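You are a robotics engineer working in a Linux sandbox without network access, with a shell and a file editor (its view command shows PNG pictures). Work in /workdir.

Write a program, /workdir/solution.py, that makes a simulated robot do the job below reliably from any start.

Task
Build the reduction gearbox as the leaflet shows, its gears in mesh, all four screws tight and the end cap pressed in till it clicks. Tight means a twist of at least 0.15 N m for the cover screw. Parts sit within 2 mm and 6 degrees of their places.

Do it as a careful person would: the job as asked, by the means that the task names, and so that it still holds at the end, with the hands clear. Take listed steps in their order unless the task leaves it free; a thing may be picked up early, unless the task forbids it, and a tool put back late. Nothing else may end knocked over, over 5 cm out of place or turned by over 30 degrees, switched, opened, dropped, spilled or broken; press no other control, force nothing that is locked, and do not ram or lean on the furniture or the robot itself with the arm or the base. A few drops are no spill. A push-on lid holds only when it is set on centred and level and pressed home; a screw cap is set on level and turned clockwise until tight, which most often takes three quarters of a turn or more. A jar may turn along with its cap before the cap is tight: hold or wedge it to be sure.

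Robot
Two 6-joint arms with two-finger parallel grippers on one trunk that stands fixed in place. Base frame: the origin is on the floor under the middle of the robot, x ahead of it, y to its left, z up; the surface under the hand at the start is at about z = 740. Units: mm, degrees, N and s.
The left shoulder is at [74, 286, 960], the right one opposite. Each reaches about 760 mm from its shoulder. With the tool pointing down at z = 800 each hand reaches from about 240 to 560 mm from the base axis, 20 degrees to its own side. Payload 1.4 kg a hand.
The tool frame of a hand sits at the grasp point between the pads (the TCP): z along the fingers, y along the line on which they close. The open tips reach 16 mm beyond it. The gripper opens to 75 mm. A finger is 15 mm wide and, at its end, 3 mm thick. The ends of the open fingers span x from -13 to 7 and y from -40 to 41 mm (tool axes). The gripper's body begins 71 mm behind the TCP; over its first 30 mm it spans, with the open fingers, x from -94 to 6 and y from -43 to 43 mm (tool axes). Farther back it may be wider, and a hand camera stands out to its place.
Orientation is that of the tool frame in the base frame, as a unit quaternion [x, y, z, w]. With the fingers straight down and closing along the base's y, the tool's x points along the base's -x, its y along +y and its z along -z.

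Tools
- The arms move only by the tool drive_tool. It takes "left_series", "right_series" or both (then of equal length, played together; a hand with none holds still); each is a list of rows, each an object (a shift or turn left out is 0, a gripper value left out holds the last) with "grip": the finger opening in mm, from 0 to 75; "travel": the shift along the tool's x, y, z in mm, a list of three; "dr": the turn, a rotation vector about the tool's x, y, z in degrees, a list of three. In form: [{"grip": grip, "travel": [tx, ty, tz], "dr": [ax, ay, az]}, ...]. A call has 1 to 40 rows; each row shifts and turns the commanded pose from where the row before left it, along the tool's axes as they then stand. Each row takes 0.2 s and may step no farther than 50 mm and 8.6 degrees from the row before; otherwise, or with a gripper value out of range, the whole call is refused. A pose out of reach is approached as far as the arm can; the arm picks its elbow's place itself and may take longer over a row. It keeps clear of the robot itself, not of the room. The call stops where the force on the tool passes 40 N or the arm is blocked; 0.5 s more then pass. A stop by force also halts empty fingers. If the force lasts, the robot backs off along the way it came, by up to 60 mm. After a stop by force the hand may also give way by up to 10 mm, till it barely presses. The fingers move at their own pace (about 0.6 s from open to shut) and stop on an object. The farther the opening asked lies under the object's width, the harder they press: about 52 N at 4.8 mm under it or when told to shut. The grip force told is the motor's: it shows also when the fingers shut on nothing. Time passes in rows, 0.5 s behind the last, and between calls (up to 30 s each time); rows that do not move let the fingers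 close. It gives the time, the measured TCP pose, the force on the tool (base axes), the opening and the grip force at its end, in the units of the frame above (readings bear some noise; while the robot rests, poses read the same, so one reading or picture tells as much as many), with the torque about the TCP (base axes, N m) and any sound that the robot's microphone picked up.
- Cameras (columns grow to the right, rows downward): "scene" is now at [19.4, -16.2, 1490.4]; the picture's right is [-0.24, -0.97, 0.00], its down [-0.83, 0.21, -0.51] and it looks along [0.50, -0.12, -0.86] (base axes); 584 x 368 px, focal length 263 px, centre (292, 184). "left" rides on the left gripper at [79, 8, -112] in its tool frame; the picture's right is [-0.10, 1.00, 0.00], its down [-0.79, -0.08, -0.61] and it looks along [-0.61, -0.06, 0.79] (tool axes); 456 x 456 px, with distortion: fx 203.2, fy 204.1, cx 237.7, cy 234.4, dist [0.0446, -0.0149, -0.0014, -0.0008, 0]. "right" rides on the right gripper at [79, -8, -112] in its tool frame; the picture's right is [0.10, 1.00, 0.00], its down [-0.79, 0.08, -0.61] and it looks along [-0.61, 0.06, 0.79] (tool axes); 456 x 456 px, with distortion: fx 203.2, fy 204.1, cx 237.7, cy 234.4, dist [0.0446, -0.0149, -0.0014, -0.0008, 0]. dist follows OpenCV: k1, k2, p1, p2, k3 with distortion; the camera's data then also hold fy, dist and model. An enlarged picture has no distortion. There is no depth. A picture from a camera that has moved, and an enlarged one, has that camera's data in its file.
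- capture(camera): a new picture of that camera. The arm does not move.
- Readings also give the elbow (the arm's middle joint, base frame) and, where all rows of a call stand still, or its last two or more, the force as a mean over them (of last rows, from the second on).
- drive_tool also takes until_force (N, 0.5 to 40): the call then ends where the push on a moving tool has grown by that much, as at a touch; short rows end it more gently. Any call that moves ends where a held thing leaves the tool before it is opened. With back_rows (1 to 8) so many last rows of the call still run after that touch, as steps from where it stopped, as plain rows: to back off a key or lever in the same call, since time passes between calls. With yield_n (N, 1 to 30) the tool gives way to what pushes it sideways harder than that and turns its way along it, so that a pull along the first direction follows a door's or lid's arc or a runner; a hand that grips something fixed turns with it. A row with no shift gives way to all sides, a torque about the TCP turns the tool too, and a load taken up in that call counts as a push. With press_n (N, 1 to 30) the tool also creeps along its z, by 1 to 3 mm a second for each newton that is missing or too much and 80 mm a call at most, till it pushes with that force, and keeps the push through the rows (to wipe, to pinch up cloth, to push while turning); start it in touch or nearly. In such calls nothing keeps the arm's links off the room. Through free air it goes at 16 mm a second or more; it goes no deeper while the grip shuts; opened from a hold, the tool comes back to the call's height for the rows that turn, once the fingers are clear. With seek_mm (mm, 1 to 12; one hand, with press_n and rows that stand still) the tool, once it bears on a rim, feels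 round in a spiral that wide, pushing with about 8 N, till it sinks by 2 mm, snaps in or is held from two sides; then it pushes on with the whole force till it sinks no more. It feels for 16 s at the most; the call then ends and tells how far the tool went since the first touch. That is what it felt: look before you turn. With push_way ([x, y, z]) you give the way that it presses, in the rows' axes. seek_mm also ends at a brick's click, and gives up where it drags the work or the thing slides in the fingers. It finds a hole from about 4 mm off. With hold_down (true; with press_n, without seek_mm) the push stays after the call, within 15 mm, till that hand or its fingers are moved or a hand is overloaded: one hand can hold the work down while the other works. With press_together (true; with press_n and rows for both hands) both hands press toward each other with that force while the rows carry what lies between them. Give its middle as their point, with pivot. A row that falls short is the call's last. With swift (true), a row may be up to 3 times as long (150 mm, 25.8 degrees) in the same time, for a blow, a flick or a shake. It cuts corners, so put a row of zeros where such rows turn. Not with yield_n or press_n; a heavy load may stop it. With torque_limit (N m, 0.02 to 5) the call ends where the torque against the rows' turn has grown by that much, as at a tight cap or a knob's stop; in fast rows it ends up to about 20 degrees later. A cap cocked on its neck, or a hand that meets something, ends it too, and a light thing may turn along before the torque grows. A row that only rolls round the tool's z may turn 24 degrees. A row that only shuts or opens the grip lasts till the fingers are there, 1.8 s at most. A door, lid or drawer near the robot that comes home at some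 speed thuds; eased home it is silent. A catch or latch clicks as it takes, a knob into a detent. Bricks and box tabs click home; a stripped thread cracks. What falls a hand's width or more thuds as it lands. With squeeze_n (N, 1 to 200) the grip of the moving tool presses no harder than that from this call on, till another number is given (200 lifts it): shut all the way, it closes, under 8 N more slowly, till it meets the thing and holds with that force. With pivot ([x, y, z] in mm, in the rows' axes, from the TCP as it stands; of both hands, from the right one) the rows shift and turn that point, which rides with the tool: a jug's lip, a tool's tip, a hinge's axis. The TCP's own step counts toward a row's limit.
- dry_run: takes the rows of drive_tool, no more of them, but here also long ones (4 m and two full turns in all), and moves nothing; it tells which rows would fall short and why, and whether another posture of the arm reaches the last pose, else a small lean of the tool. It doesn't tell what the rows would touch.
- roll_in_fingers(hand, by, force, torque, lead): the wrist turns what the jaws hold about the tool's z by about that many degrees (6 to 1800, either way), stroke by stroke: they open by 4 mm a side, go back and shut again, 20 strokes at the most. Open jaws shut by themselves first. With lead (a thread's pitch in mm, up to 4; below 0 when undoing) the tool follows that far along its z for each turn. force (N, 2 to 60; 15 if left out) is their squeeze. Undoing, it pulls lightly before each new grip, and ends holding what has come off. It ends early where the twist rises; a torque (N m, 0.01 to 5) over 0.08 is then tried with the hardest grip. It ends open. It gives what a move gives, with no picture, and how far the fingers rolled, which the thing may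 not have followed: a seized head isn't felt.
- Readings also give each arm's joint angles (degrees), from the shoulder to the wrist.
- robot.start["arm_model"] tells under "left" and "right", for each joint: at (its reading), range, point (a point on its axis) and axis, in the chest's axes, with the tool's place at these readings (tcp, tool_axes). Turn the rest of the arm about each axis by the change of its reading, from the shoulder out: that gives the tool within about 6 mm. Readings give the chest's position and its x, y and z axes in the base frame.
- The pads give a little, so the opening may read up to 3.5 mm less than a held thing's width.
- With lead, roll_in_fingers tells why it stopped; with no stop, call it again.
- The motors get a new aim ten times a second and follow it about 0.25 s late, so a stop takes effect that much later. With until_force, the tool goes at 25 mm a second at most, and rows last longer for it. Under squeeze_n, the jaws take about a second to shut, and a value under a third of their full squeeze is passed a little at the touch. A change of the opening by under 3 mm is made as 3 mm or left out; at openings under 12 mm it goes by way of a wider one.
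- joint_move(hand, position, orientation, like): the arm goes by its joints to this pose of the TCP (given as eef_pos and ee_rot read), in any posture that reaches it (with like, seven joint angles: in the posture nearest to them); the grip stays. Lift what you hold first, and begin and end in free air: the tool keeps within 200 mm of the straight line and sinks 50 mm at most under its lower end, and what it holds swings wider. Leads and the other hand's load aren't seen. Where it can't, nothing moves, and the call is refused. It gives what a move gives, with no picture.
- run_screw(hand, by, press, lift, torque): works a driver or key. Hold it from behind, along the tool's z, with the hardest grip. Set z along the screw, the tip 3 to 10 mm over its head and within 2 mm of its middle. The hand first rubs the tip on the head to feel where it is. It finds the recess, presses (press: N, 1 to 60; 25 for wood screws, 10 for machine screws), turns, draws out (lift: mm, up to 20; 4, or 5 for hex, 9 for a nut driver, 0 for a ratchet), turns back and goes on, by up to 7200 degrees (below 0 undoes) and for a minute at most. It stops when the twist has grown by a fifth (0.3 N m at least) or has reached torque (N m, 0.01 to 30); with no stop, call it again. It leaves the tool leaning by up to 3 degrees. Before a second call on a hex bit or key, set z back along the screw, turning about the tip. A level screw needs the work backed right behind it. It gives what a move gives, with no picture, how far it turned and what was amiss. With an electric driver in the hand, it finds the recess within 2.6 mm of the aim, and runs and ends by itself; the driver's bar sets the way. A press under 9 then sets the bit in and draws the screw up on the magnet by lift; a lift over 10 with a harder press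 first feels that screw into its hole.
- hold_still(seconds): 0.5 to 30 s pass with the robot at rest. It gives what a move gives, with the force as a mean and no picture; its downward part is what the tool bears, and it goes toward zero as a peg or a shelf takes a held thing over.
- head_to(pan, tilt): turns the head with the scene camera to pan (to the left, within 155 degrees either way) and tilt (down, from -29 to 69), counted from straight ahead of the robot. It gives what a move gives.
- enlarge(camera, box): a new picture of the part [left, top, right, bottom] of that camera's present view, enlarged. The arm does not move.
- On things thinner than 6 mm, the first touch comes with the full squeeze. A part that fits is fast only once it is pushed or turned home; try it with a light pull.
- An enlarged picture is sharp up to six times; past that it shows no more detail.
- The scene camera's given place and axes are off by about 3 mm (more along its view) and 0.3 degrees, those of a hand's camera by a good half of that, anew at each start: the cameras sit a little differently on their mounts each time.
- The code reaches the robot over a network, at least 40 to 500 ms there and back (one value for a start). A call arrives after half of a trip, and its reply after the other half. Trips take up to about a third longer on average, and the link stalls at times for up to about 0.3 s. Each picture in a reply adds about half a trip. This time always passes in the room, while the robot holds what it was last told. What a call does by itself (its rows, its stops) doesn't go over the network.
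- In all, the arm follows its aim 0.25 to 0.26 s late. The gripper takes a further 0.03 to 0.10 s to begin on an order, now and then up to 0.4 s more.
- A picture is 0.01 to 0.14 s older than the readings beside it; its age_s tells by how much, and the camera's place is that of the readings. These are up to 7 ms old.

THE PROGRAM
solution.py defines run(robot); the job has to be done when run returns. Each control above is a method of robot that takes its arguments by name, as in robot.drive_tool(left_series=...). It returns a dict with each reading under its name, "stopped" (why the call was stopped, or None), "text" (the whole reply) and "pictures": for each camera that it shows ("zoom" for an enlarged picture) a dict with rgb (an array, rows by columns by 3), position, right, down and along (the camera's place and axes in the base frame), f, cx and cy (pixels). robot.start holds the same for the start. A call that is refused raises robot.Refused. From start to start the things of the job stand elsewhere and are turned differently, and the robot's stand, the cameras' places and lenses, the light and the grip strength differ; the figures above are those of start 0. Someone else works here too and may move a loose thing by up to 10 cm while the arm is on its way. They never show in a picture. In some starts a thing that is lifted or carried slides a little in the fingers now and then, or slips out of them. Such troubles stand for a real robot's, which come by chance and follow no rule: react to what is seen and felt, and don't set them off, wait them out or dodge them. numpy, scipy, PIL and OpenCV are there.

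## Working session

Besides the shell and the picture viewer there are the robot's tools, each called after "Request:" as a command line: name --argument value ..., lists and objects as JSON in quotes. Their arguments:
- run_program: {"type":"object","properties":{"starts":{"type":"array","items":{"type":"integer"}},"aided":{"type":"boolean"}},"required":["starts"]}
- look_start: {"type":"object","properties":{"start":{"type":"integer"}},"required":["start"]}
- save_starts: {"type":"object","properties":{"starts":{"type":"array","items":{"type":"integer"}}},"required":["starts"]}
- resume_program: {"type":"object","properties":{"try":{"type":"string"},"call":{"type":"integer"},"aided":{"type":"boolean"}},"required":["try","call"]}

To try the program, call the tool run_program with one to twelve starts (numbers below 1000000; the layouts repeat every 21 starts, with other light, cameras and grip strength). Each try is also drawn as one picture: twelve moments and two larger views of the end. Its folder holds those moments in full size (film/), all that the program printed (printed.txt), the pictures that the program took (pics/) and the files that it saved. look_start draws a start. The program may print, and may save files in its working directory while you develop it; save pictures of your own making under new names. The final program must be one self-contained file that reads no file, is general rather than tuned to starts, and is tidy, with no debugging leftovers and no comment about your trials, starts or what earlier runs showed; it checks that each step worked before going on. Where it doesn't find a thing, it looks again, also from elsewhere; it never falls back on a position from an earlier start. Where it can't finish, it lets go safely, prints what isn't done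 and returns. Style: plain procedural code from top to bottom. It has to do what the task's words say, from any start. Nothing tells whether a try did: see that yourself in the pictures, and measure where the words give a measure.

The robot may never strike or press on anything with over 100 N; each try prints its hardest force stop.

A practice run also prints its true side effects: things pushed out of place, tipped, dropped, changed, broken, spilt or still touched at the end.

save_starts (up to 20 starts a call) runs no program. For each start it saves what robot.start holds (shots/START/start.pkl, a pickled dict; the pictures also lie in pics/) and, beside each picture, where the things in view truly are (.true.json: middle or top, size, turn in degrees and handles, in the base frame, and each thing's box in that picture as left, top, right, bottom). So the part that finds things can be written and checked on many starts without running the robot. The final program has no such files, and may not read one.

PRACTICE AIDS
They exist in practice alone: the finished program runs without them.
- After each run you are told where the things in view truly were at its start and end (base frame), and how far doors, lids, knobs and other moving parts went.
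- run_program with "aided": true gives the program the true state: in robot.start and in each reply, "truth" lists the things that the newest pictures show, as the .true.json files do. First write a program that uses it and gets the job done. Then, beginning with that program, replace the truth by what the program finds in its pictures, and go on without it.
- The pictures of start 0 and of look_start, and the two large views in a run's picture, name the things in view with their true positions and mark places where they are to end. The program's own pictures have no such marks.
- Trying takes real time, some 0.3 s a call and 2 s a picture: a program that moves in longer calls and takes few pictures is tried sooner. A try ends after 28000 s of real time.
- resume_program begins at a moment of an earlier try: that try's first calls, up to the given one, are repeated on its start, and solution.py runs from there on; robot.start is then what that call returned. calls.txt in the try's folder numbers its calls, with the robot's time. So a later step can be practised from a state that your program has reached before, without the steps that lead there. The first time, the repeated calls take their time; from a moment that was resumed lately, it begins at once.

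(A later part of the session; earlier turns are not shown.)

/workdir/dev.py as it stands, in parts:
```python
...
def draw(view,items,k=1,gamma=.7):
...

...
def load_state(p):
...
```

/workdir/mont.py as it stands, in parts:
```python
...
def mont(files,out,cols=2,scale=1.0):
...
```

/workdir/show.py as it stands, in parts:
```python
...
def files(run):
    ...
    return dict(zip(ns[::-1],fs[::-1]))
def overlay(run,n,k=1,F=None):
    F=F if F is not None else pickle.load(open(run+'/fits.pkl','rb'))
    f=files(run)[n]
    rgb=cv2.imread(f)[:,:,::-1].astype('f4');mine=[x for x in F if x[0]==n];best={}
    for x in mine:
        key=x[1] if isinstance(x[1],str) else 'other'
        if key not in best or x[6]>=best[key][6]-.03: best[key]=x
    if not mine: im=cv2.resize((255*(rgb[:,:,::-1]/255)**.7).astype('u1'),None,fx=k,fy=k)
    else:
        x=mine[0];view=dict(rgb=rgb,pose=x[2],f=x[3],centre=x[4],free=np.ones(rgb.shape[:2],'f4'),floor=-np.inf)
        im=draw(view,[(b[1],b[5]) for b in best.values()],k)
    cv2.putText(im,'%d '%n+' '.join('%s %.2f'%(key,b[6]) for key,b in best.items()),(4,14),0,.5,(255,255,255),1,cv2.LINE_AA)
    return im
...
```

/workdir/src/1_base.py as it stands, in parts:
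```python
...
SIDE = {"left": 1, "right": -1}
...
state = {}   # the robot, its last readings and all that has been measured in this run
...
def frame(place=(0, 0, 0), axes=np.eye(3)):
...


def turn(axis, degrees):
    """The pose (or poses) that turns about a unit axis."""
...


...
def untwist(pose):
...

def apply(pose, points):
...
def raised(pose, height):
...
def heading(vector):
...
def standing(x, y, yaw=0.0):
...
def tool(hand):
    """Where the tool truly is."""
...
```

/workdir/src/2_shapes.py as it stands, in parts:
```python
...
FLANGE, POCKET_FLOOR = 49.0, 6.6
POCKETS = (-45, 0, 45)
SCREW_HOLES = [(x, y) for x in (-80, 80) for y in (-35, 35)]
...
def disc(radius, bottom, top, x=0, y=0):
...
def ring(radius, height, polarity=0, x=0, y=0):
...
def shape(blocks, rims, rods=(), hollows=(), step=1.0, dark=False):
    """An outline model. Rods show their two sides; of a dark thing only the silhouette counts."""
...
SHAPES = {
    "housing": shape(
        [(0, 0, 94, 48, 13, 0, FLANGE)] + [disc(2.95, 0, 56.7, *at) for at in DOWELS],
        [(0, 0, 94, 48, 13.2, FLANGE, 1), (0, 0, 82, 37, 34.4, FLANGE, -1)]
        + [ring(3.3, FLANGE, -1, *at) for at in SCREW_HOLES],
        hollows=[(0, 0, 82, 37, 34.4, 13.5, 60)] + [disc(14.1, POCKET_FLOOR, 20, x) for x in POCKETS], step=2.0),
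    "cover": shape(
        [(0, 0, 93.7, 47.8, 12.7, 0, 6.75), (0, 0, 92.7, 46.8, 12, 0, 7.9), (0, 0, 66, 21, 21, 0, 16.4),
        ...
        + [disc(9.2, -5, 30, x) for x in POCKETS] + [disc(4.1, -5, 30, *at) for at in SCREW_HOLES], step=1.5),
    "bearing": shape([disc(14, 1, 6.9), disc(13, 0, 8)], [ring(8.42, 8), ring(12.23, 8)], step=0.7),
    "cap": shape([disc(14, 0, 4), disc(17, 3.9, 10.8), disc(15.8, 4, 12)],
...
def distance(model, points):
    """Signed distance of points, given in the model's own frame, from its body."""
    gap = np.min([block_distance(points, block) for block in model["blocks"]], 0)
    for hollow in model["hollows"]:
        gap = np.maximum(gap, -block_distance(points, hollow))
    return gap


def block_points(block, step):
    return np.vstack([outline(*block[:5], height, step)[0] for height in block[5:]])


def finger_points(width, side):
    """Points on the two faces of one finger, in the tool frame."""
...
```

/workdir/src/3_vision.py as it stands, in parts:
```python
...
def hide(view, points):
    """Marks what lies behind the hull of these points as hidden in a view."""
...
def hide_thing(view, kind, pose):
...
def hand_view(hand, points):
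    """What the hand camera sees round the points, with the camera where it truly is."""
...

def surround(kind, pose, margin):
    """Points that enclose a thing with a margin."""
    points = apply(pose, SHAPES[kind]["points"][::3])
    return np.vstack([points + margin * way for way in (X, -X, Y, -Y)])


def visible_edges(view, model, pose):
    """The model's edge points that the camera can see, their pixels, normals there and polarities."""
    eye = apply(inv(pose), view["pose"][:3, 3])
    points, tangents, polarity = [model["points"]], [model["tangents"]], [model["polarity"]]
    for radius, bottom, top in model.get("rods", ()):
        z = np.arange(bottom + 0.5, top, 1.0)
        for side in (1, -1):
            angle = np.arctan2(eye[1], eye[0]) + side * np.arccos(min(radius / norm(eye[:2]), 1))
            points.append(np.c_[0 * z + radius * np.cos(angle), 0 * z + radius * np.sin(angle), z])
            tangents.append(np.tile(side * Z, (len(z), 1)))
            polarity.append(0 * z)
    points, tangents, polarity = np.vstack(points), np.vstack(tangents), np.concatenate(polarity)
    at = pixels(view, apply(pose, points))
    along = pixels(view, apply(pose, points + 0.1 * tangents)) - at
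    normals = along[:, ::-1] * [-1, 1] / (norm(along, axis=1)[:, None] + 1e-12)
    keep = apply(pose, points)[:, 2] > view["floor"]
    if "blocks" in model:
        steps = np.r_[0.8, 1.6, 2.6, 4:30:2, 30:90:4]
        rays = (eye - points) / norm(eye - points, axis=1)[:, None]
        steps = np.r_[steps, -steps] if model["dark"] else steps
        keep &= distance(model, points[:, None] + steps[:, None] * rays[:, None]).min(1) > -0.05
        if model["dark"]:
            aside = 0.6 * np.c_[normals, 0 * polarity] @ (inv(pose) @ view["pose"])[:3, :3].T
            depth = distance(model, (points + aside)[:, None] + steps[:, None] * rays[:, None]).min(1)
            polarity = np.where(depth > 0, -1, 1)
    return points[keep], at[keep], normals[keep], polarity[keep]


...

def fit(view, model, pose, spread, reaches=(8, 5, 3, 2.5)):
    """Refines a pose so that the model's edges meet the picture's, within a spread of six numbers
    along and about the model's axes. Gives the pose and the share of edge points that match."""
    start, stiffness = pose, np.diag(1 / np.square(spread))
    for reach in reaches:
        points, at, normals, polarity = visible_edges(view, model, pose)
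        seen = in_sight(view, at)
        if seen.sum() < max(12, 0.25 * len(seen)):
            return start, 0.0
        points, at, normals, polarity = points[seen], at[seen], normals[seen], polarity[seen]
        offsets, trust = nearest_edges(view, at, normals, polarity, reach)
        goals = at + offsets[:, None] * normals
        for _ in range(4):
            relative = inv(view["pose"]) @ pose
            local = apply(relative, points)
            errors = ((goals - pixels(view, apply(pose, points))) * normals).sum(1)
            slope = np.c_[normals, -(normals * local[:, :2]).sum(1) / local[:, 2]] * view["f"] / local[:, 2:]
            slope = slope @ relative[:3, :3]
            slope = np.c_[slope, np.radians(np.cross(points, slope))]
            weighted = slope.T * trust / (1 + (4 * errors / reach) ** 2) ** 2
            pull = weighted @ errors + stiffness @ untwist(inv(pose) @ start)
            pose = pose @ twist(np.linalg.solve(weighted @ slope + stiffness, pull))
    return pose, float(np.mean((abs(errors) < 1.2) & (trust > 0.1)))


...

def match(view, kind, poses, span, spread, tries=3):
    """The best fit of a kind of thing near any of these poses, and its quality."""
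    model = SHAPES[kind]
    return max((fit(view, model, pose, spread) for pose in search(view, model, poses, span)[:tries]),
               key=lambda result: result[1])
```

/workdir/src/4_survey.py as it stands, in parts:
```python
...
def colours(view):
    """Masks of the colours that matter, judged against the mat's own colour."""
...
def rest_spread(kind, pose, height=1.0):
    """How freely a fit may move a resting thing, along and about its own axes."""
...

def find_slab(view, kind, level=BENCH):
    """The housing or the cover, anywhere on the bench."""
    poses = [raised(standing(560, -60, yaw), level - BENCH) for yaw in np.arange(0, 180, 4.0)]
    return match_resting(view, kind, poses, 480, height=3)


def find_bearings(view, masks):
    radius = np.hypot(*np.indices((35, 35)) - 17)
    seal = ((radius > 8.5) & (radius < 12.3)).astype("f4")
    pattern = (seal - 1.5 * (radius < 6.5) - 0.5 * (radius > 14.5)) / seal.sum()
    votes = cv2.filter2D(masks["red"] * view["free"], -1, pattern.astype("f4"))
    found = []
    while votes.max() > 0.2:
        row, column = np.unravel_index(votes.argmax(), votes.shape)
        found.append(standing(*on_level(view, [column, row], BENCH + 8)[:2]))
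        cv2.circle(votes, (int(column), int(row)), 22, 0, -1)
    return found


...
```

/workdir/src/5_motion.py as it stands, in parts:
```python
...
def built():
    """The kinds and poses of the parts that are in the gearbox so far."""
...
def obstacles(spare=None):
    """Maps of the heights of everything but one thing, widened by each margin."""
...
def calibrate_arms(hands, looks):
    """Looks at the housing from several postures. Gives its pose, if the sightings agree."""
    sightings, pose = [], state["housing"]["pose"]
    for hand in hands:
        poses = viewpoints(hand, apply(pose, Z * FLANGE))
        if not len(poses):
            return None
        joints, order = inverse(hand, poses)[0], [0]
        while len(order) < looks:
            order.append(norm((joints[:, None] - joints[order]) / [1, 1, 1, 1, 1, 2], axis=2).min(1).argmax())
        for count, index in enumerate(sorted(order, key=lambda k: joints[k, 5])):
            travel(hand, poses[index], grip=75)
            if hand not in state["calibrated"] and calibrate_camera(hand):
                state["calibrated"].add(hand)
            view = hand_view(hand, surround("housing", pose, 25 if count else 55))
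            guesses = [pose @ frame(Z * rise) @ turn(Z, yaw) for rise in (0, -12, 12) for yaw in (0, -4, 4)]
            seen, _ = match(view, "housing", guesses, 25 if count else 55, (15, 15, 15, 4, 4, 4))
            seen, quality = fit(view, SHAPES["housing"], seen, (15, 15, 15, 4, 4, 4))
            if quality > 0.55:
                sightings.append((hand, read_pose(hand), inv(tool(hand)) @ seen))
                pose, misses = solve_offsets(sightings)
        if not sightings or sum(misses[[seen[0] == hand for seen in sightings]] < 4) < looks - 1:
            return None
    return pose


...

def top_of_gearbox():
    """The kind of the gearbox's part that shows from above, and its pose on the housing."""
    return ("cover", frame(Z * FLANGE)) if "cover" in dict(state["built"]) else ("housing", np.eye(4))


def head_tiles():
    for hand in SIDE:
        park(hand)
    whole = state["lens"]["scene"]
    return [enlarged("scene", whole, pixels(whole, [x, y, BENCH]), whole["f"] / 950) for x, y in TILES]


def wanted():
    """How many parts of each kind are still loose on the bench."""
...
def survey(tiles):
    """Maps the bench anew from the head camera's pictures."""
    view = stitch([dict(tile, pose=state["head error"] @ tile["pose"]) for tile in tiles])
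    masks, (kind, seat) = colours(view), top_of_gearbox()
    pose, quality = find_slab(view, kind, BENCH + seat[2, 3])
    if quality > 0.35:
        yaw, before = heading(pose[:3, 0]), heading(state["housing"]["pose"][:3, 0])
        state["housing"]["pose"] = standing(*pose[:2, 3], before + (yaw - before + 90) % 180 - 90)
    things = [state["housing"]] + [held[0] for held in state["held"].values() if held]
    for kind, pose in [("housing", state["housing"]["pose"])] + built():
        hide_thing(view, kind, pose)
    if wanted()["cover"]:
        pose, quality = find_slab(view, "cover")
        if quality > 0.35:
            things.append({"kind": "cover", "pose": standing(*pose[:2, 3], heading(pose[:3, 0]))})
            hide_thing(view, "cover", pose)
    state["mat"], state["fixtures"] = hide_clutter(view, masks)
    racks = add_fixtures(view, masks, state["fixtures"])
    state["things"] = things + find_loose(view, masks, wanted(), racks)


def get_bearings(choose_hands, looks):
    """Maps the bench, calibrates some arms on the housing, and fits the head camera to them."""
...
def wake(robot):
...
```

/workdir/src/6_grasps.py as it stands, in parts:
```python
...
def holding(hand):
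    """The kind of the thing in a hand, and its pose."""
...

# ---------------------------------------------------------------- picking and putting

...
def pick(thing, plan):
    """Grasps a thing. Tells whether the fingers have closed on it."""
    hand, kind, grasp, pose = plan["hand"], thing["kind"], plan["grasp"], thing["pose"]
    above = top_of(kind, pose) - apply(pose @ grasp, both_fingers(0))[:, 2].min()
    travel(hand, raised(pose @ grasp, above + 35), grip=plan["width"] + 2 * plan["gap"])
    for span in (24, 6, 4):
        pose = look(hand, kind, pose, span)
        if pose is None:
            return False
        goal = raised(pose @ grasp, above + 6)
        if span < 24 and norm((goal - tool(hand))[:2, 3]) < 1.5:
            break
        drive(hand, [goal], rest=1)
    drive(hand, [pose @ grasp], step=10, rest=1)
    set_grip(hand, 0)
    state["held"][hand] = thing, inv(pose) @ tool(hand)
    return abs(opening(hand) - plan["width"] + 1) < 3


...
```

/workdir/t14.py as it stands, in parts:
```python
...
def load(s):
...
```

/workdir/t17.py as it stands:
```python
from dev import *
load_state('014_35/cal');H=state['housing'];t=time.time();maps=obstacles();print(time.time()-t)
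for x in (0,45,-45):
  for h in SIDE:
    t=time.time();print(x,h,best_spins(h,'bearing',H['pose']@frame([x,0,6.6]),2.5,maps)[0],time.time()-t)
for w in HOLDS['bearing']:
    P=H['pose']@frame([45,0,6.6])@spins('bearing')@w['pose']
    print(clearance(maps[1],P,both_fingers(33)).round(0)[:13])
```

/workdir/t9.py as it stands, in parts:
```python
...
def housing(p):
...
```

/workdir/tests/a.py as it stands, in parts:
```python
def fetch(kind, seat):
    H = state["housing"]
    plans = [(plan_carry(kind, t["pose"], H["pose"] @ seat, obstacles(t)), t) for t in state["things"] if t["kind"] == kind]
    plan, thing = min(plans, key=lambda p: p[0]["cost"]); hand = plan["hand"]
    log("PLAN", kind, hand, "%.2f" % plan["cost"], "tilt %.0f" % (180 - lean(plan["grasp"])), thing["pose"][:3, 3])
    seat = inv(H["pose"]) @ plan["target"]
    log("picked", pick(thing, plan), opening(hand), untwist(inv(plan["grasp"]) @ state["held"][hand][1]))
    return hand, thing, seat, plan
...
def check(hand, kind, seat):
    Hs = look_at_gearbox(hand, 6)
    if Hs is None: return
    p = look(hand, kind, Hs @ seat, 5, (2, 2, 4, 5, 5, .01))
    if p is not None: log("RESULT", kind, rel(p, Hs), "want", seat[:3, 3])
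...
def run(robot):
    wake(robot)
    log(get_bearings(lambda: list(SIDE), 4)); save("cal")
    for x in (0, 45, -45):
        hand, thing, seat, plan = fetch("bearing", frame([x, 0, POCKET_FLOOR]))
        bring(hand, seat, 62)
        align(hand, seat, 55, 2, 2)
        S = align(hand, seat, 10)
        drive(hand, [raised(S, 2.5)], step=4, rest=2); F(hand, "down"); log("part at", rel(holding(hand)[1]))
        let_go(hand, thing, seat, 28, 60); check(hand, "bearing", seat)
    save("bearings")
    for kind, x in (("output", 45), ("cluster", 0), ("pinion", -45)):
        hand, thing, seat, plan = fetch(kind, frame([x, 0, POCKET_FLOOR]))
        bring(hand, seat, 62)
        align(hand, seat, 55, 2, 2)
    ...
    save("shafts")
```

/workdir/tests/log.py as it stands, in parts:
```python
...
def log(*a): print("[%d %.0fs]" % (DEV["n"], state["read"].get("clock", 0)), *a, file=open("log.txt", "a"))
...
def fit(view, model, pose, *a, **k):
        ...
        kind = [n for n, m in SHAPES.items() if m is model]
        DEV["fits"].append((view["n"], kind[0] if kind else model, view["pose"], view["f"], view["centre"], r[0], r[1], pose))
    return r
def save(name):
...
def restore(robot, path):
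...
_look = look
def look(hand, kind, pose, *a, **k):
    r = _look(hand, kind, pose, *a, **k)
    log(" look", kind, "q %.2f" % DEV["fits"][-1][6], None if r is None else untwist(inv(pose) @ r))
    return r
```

View /workdir/v/a.png

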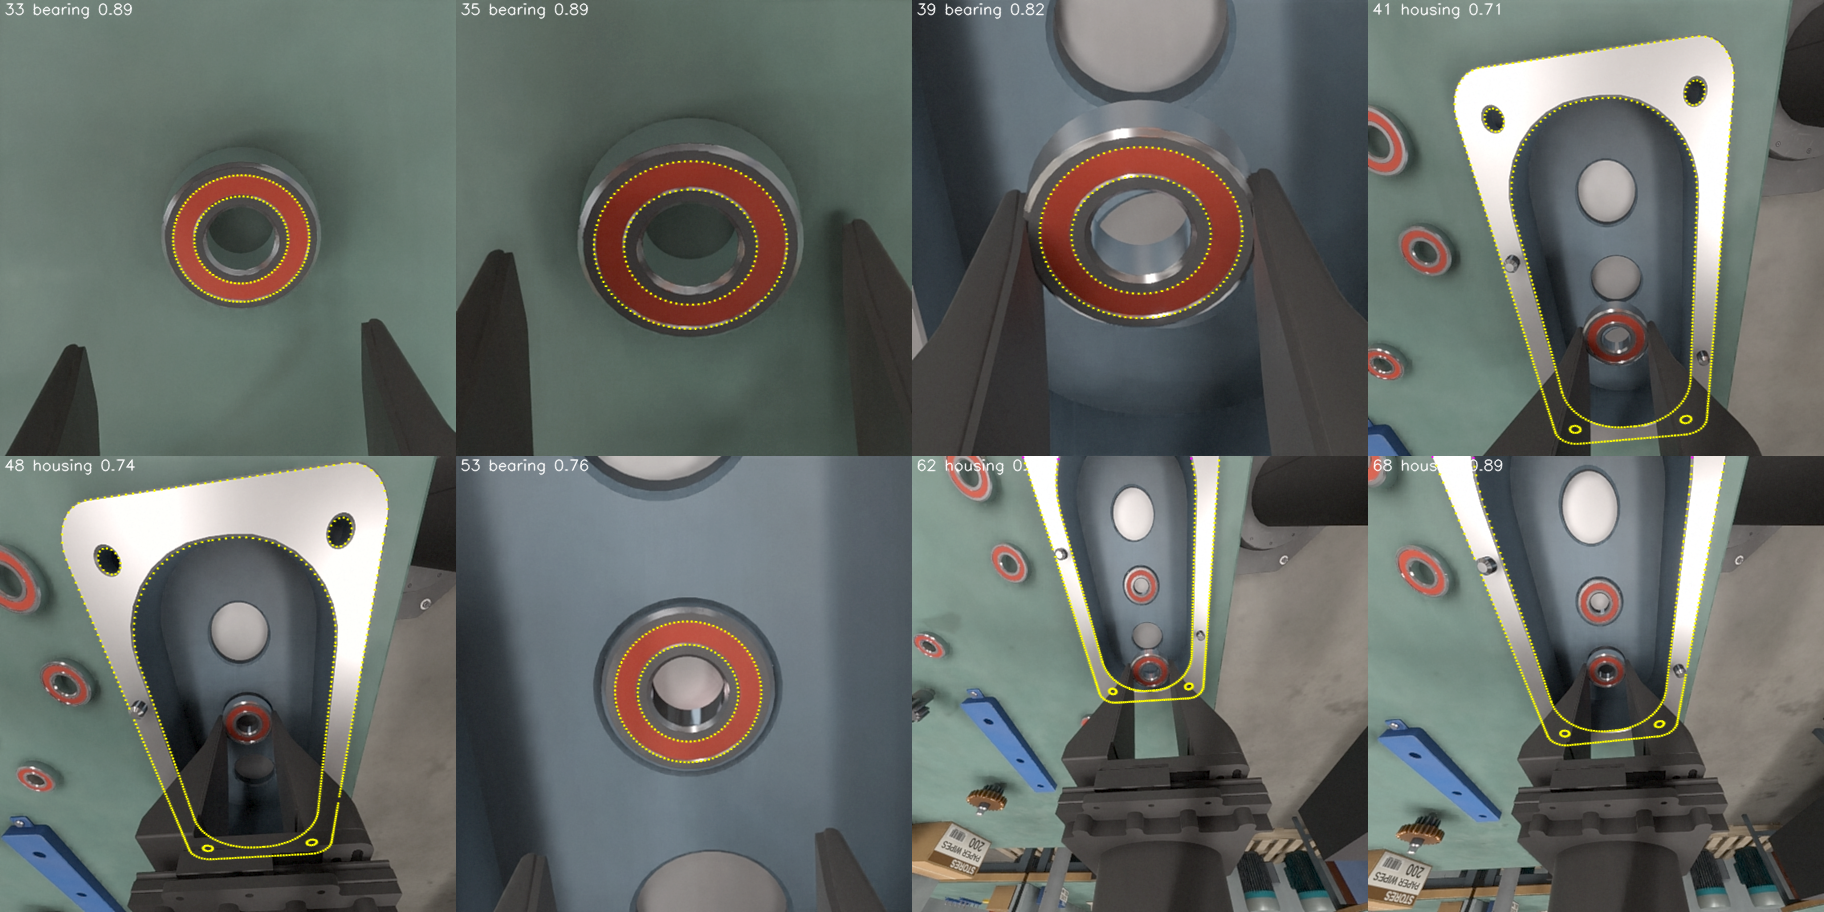

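```bash
cd /workdir; python - <<'E'
s=open('src/2_shapes.py').read()
s=s.replace('''        + [ring(3.3, FLANGE, -1, *at) for at in SCREW_HOLES],
''','''        + [ring(3.3, FLANGE, -1, *at) for at in SCREW_HOLES]
        + [ring(*size, x) for x in POCKETS for size in ((15.2, 13.5, -1), (14.1, POCKET_FLOOR, 1))],
''').replace('''[disc(14.1, POCKET_FLOOR, 20, x) for x in POCKETS], step=2.0)''','''[disc(14.12, POCKET_FLOOR, 20, x) for x in POCKETS], step=2.0)''')
s=s.replace("[ring(8.42, 8), ring(12.23, 8)]","[ring(8.2, 8), ring(11.88, 8)]")
s=s.replace('''    gap = np.min([block_distance''','''    if "parts" in model:
        return np.min([distance(part, apply(inv(seat), points)) for part, seat in model["parts"]], 0)
    gap = np.min([block_distance''')
s=s.replace('''def block_points(''','''def gearbox_shape():
    """The outline model of the gearbox as far as it is built, in the housing's frame."""
    parts = [("housing", np.eye(4))] + state["built"]
    shown = ("cover" if "cover" in dict(parts) else "housing", "bearing")
    edged = [(SHAPES[kind], seat) for kind, seat in parts if kind in shown]
    return {"parts": [(SHAPES[kind], seat) for kind, seat in parts], "dark": False,
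            "points": np.vstack([apply(seat, model["points"]) for model, seat in edged]),
            "tangents": np.vstack([model["tangents"] @ seat[:3, :3].T for model, seat in edged]),
            "polarity": np.concatenate([model["polarity"] for model, _ in edged])}


def block_points(''')
open('src/2_shapes.py','w').write(s)
s=open('src/3_vision.py').read()
s=s.replace('if "blocks" in model:','if "dark" in model:').replace("reaches=(8, 5, 3, 2.5)","reaches=(8, 5, 3, 2.5, 2.5)")
open('src/3_vision.py','w').write(s)
E
cat > t18.py <<'E'
from show import *
def view_of(run,n,F):
    x=[x for x in F if x[0]==n][0];rgb=cv2.GaussianBlur(cv2.imread(files(run)[n])[:,:,::-1].astype('f4'),(0,0),.7)
    return dict(rgb=rgb,pose=x[2],f=x[3],centre=x[4],free=np.ones(rgb.shape[:2],'f4'),floor=-np.inf),[x for x in F if x[0]==n][-1]
if __name__=='__main__':
  load_state('014_35/cal');run='runs/014_start35';F=pickle.load(open(run+'/fits.pkl','rb'));ims=[];H=state['housing']['pose']
  for n in (14,16,18,20,40,41,43,46,48,52,62,63,65,68,72):
    if n not in files(run): continue
    v,x=view_of(run,n,F);state['built']=[('bearing',frame([0,0,6.6]))]*(n>50)
    T=v['pose']@inv(state['mount']['left'])
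    for side in (1,-1):
        fp=finger_points(75 if n<30 else 33 if n in(52,72) else 26.5,side)
        for part in (fp[:,2]>=-11,fp[:,2]<=-9): hide(v,apply(T,fp[part]))
    hide(v,apply(T,block_points((-44,0,51,60,5,-75,-56),20)))
    if n>30 and n not in (52,72): hide(v,apply(T,block_points(disc(15,8,20),4)))
    M=gearbox_shape();t=time.time();p0=frame(x[5][:3,3],H[:3,:3]);p,q=fit(v,M,p0,(6,6,5,1.2,1.2,2))
    print(n,'old',untwist(inv(H)@x[5]),'new',untwist(inv(H)@p),'%.2f %.2fs'%(q,time.time()-t))
    if n in (16,41,52,68): ims.append(draw(v,[(M,p)],2))
  mont(ims,'v/a.png',2,.9)
E
python t18.py
```

```text
14 old [-20.33  -9.42   9.43  -2.5    2.46  -2.21] new [-19.98  -9.28   9.45  -2.29   2.32  -2.19] 0.85 0.06s
16 old [-11.19   1.74  -2.8    0.45   0.51  -1.38] new [-11.15   1.73  -2.82   0.44   0.48  -1.37] 0.73 0.06s
18 old [-11.34   2.78   2.67  -0.38   0.8   -0.65] new [-11.16   3.02   2.81  -0.32   0.66  -0.58] 0.85 0.06s
20 old [-8.63  5.06  0.77 -0.12  0.24 -1.23] new [-8.61  5.24  0.82 -0.04  0.23 -1.22] 0.95 0.06s
40 old [ 1.45  0.71 -0.76 -0.3  -0.12 -0.11] new [ 1.37  1.03 -0.77  0.25 -0.02 -0.11] 0.78 0.05s
41 old [ 1.41  0.41 -0.91 -0.79 -0.09 -0.08] new [ 1.37  1.01 -0.85  0.2  -0.03 -0.08] 0.76 0.05s
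43 old [ 0.73  1.11 -0.39 -0.09 -0.19 -0.12] new [ 0.63  1.28 -0.45  0.17 -0.08 -0.12] 0.75 0.05s
46 old [-0.23  1.27 -0.91 -0.69 -0.16 -0.24] new [ 0.04  1.77 -0.63  0.25 -0.4  -0.2 ] 0.63 0.05s
48 old [ 0.2   1.36 -0.49 -1.   -0.22 -0.28] new [ 0.11  1.84 -0.52  0.02 -0.05 -0.3 ] 0.75 0.05s
52 old [ 0.01  1.45 -0.76 -0.05 -0.55 -0.17] new [ 0.56  1.67 -1.06  0.27 -0.05 -0.17] 0.81 0.08s
62 old [ 0.51  2.36 -0.18  2.1  -0.19  0.02] new [ 1.47  1.37 -0.54  0.46 -0.02 -0.03] 0.96 0.07s
63 old [ 0.54  2.6  -0.16  2.36 -0.26  0.03] new [ 1.47  1.41 -0.61  0.3   0.03 -0.08] 0.97 0.07s
65 old [ 1.05  2.7  -0.96  1.91 -0.39  0.05] new [ 1.79  1.86 -1.07  0.39 -0.06 -0.  ] 0.95 0.07s
68 old [ 1.16  0.87 -0.67 -1.45 -0.27 -0.06] new [ 1.97  1.74 -0.67  0.38 -0.04 -0.04] 0.90 0.07s
72 old [-0.44  2.75 -0.26  2.08 -0.33 -0.08] new [ 0.55  1.74 -0.72  0.37 -0.03 -0.16] 0.89 0.07s
```

View /workdir/v/a.png

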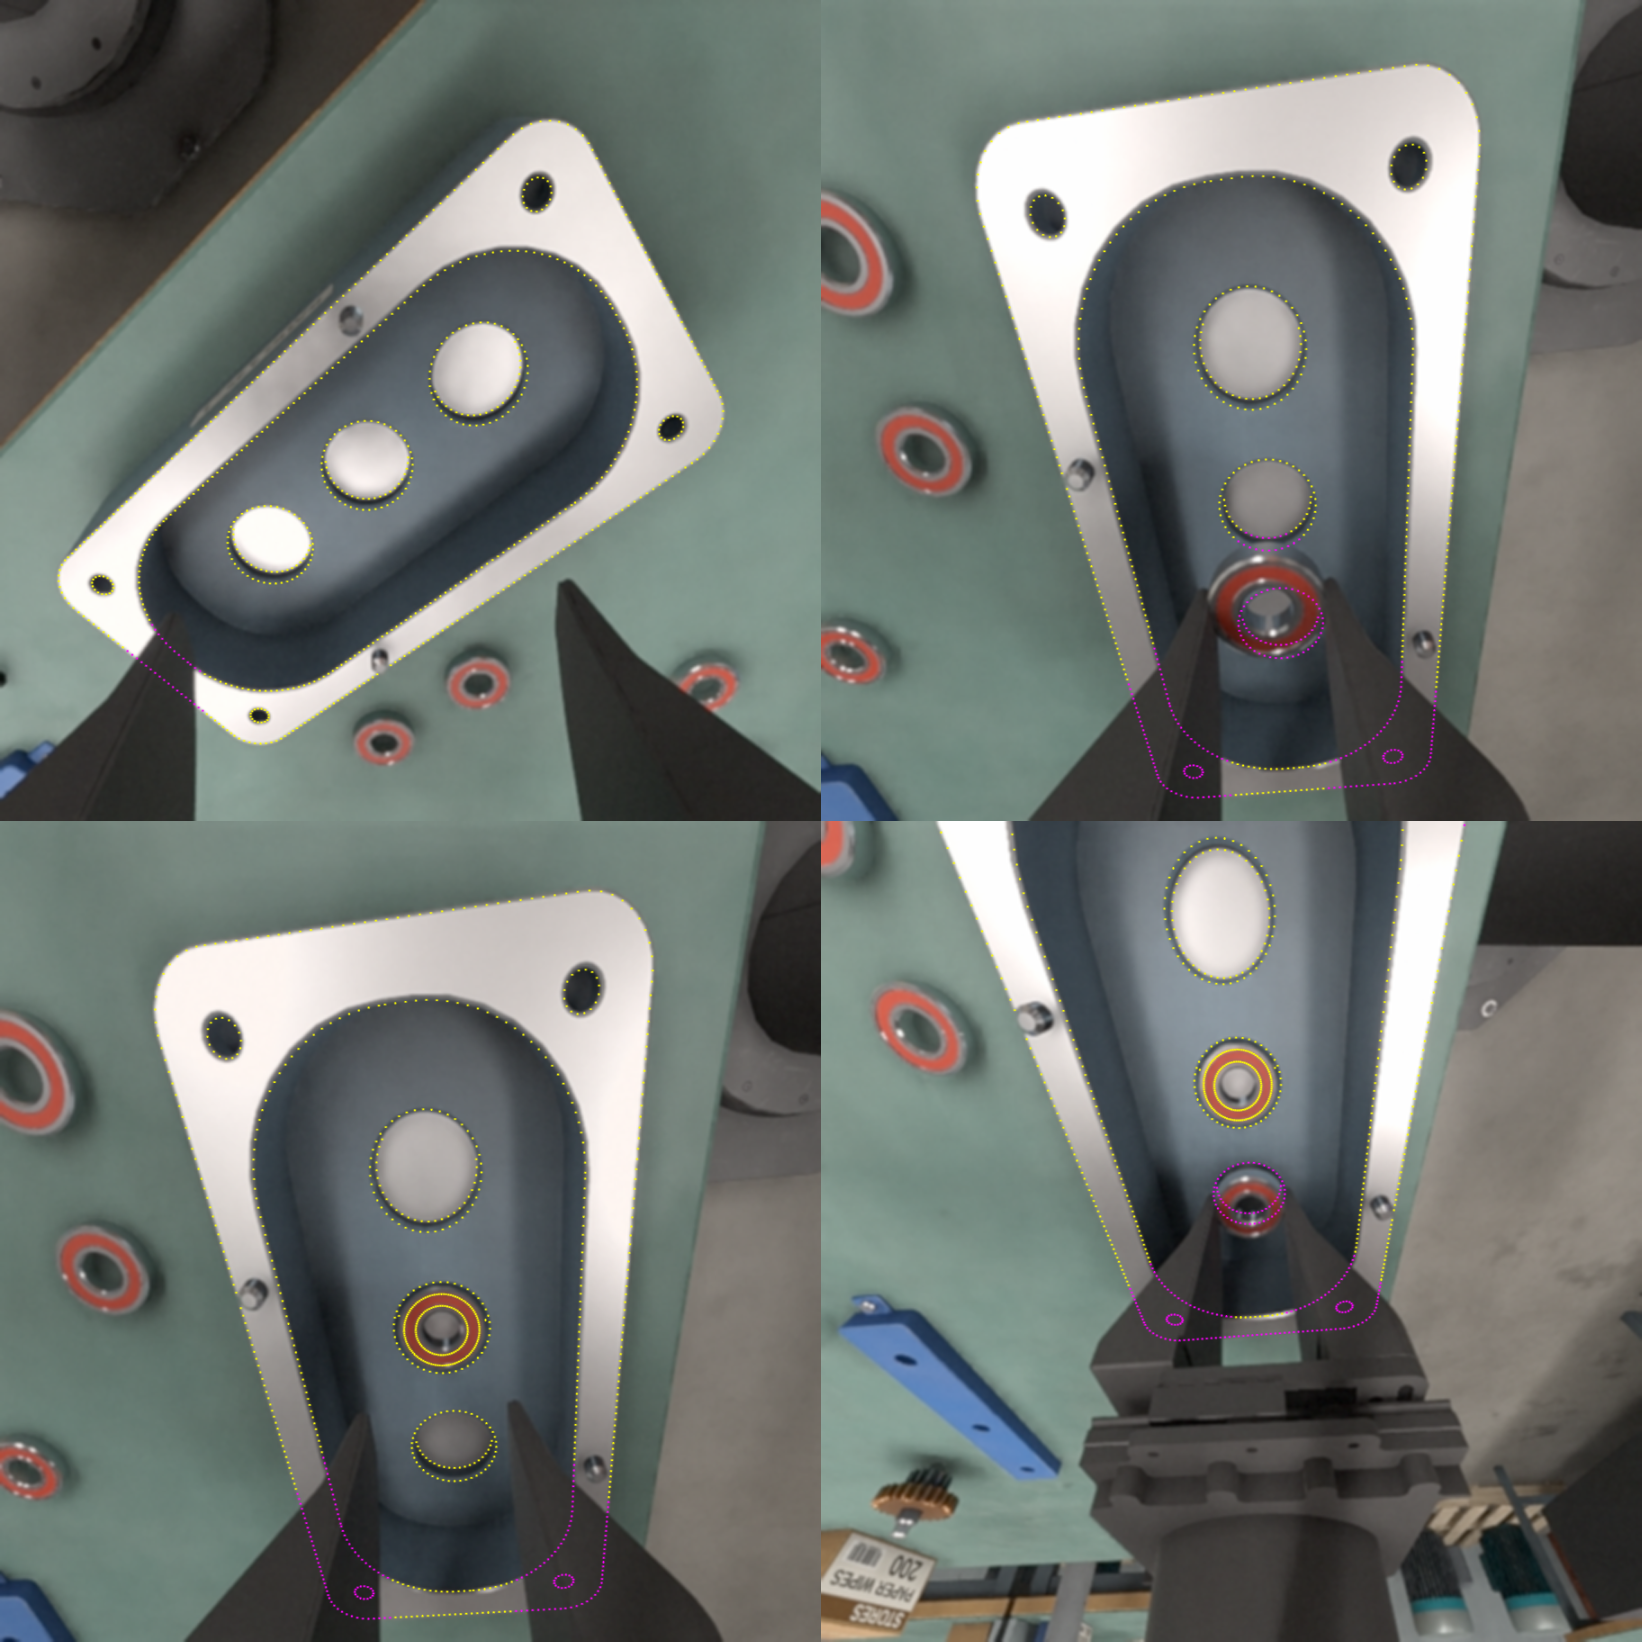

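```bash
cd /workdir; python - <<'E'
import re
s=open('src/3_vision.py').read()
s=s.replace('''def surround(kind, pose, margin):
    """Points that enclose a thing with a margin."""
    points = apply(pose, SHAPES[kind]["points"][::3])''','''def surround(model, pose, margin):
    """Points that enclose a thing with a margin."""
    points = apply(pose, model["points"][::3])''')
s=s.replace('''def match(view, kind, poses, span, spread, tries=3):
    """The best fit of a kind of thing near any of these poses, and its quality."""
    model = SHAPES[kind]
''','''def match(view, model, poses, span, spread, tries=3):
    """The best fit of a model near any of these poses, and its quality."""
''')
open('src/3_vision.py','w').write(s)
s=open('src/4_survey.py').read()
a=s.index('def find_slab');b=s.index('def find_bearings')
s=s[:a]+'''def find_slab(view, model):
    """Where the gearbox or the loose cover stands on the bench, or None."""
    poses = [standing(560, -60, yaw) for yaw in np.arange(0, 180, 4.0)]
    pose, quality = match(view, model, poses, 480, (8, 8, 3, 1, 1, 6))
    return standing(*pose[:2, 3], heading(pose[:3, 0])) if quality > 0.35 else None


'''+s[b:]
open('src/4_survey.py','w').write(s)
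s=open('src/5_motion.py').read()
a=s.index('def top_of_gearbox');b=s.index('def head_tiles')
s=s[:a]+s[b:]
a=s.index('    masks, (kind, seat) = colours');b=s.index('    state["mat"], state["fixtures"]')
s=s[:a]+'''    masks, housing = colours(view), state["housing"]
    pose = find_slab(view, gearbox_shape())
    if pose is not None:
        housing["pose"] = pose if pose[:3, 0] @ housing["pose"][:3, 0] > 0 else pose @ turn(Z, 180)
    things = [housing] + [held[0] for held in state["held"].values() if held]
    for kind, pose in [("housing", housing["pose"])] + built():
        hide_thing(view, kind, pose)
    pose = find_slab(view, SHAPES["cover"]) if wanted()["cover"] else None
    if pose is not None:
        things.append({"kind": "cover", "pose": pose})
        hide_thing(view, "cover", pose)
'''+s[b:]
s=s.replace('surround("housing",','surround(SHAPES["housing"],').replace('match(view, "housing",','match(view, SHAPES["housing"],')
open('src/5_motion.py','w').write(s)
s=open('src/6_grasps.py').read()
a=s.index('def look(');b=s.index('# ---------------------------------------------------------------- picking and putting')
s=s[:a]+'''def look(hand, model, pose, span, spread, before=()):
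    """Where the hand camera finds a thing that is expected at a pose behind others, or None."""
    view = hand_view(hand, surround(model, pose, span + 4))
    for other in before:
        hide_thing(view, *other)
    pose, quality = match(view, model, [pose], span, spread)
    return pose if quality > 0.45 else None


def look_in_hand(hand):
    """Measures how the thing sits in the fingers. Tells whether it is there."""
    kind, pose = holding(hand)
    seen = look(hand, SHAPES[kind], pose, 5, (2, 2, 2, 3, 3, 1.5 if SHAPES[kind]["hollows"] else 0.01))
    if seen is not None:
        state["held"][hand] = state["held"][hand][0], inv(seen) @ tool(hand)
    return seen is not None


def look_at_gearbox(hand, span):
    """The housing's pose as a hand camera sees it now, or None."""
    before = [holding(hand)] if state["held"][hand] else []
    seen = look(hand, gearbox_shape(), state["housing"]["pose"], span, (6, 6, 5, 0.7, 0.7, 2), before)
    if seen is not None:
        state["housing"]["pose"] = standing(*apply(seen, Z * FLANGE)[:2], heading(seen[:3, 0]))
    return seen


'''+s[b:]
s=s.replace("pose = look(hand, kind, pose, span)","pose = look(hand, SHAPES[kind], pose, span, rest_spread(kind, pose, height=4))")
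open('src/6_grasps.py','w').write(s)
s=open('tests/log.py').read()
s=s.replace('''def look(hand, kind, pose, *a, **k):
    r = _look(hand, kind, pose, *a, **k)
    log(" look", kind,''','''def look(hand, model, pose, *a, **k):
    r = _look(hand, model, pose, *a, **k)
    log(" look", ([n for n, m in SHAPES.items() if m is model] + ["gearbox"])[0],''')
s=s.replace('''kind[0] if kind else model,''','''kind[0] if kind else list(state["built"]) if "parts" in model else model,''')
open('tests/log.py','w').write(s)
s=open('show.py').read()
s=s.replace("im=draw(view,[(b[1],b[5]) for b in best.values()],k)","im=draw(view,[(model(b[1]),b[5]) for b in best.values()],k)").replace("def overlay(","def model(m):\n    if isinstance(m,list): state['built']=m;return gearbox_shape()\n    return m\ndef overlay(")
open('show.py','w').write(s)
s=open('tests/a.py').read()
s=s.replace('H["pose"] @ seat, obstacles(t)), t) for t in state["things"] if t["kind"] == kind]','H["pose"] @ raised(seat, up), obstacles(t)), t) for t in sorted((t for t in state["things"] if t["kind"] == kind), key=lambda t: norm(t["pose"][:3, 3] - H["pose"][:3, 3]))[:2]]').replace('def fetch(kind, seat):','def fetch(kind, seat, up=0):').replace('seat = inv(H["pose"]) @ plan["target"]','seat = raised(inv(H["pose"]) @ plan["target"], -up)').replace('fetch("bearing", frame([x, 0, POCKET_FLOOR]))','fetch("bearing", frame([x, 0, POCKET_FLOOR]), 5)').replace("look(hand, kind, Hs","look(hand, SHAPES[kind], Hs")
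s=s.replace('''    wake(robot)
    log(get_bearings(lambda: list(SIDE), 4)); save("cal")
''','''    restore(robot, "/workdir/runs/014_start%s/cal.pkl.gz" % os.getcwd().split("start")[1])
''')
open('tests/a.py','w').write(s)
E
python build.py tests/log.py tests/a.py; python -c "import solution"; sed -i 's/6.6\]),2.5/11.6]),2.5/; s/45,0,6.6/45,0,11.6/' t17.py; python t17.py; grep -a "saved cal" runs/014_start39/printed.txt
```

```text
0.21657037734985352
0 left [0.45 0.36 0.19 0.34 0.87 1.24 0.48] 0.05081939697265625
0 right [ inf 0.97 0.23 0.47 0.9  1.11  inf] 0.04401707649230957
45 left [0.48 0.46 0.46 0.67  inf  inf 0.51] 0.05217552185058594
45 right [ inf  inf 0.84 0.65 0.88  inf  inf] 0.03815293312072754
-45 left [5.54 1.35 0.46 0.63 0.96  inf  inf] 0.05135822296142578
-45 right [0.93 0.39 0.46 0.67  inf  inf  inf] 0.049747467041015625
[-1. -1. -1. -9. -9. -9. -1. -1. -9. -9. -9.  1.  1.]
[1. 1. 1. 1. 1. 1. 1. 1. 1. 1. 1. 1. 1.]
[1. 1. 1. 1. 1. 1. 1. 1. 1. 1. 1. 1. 1.]
[1. 1. 1. 1. 1. 1. 1. 1. 1. 1. 1. 1. 1.]
[ 1.  1. -1. -1. -1. -1. -1. -1. -1. -1. -1. -1. -1.]
[ 1.  1. -4. -4. -4. -4. -4. -4. -4. -4. -4. -4. -4.]
[-14. -14. -14. -14. -14. -16. -16. -14. -14. -16. -14.  -2.   1.]
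[30 73s] saved cal
```

Request:
resume_program --try "014_start35" --call 30

```text
start 35: the program ran to its end; ended at 277 s after 141 calls; force stops 0; side effects: none; picture: runs/015_start35/film.png
truly, at the start (base frame, mm): gearbox housing middle [380.0, 93.0, 769.0], turned -89.0 degrees; sealed bearing middle [548.0, 143.0, 744.0], turned -41.0 degrees; sealed bearing middle [486.0, 18.0, 744.0], turned 74.0 degrees; sealed bearing middle [468.0, 260.0, 744.0], turned -33.0 degrees; sealed bearing middle [485.0, 69.0, 744.0], turned -78.0 degrees; sealed bearing middle [384.0, 322.0, 744.0], turned 75.0 degrees; sealed bearing middle [604.0, 133.0, 744.0], turned 98.0 degrees; output shaft middle [427.0, 492.0, 780.0], turned -99.0 degrees; cluster gear shaft middle [694.0, 418.0, 768.0], turned -47.0 degrees; input pinion shaft middle [655.0, 193.0, 780.0], turned 80.0 degrees; gearbox cover middle [655.0, -59.0, 749.0], turned 86.0 degrees; end cap middle [559.0, -78.0, 746.0], turned 104.0 degrees; cover screw middle [480.0, -106.0, 745.0], turned 100.0 degrees; cover screw middle [349.0, -87.0, 745.0], turned -67.0 degrees; cover screw middle [330.0, -143.0, 745.0], turned -93.0 degrees; cover screw middle [532.0, -210.0, 745.0], turned 166.0 degrees
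truly, at the end (base frame, mm): gearbox housing middle [380.0, 93.0, 769.0], turned -89.0 degrees; sealed bearing middle [381.0, 48.0, 751.0], turned -66.0 degrees; sealed bearing middle [380.0, 93.0, 751.0], turned 98.0 degrees; sealed bearing middle [468.0, 260.0, 744.0], turned -33.0 degrees; sealed bearing middle [379.0, 138.0, 751.0], turned -120.0 degrees; sealed bearing middle [384.0, 322.0, 744.0], turned 75.0 degrees; sealed bearing middle [604.0, 133.0, 744.0], turned 98.0 degrees; output shaft middle [379.0, 138.0, 788.0], turned -151.0 degrees; cluster gear shaft middle [380.0, 93.0, 776.0], turned -75.0 degrees; input pinion shaft middle [388.0, 42.0, 795.0], turned 53.0 degrees; gearbox cover middle [655.0, -59.0, 749.0], turned 86.0 degrees; end cap middle [559.0, -78.0, 746.0], turned 104.0 degrees; cover screw middle [480.0, -106.0, 745.0], turned 100.0 degrees; cover screw middle [349.0, -87.0, 745.0], turned -67.0 degrees; cover screw middle [330.0, -143.0, 745.0], turned -93.0 degrees; cover screw middle [532.0, -210.0, 745.0], turned 166.0 degrees
```

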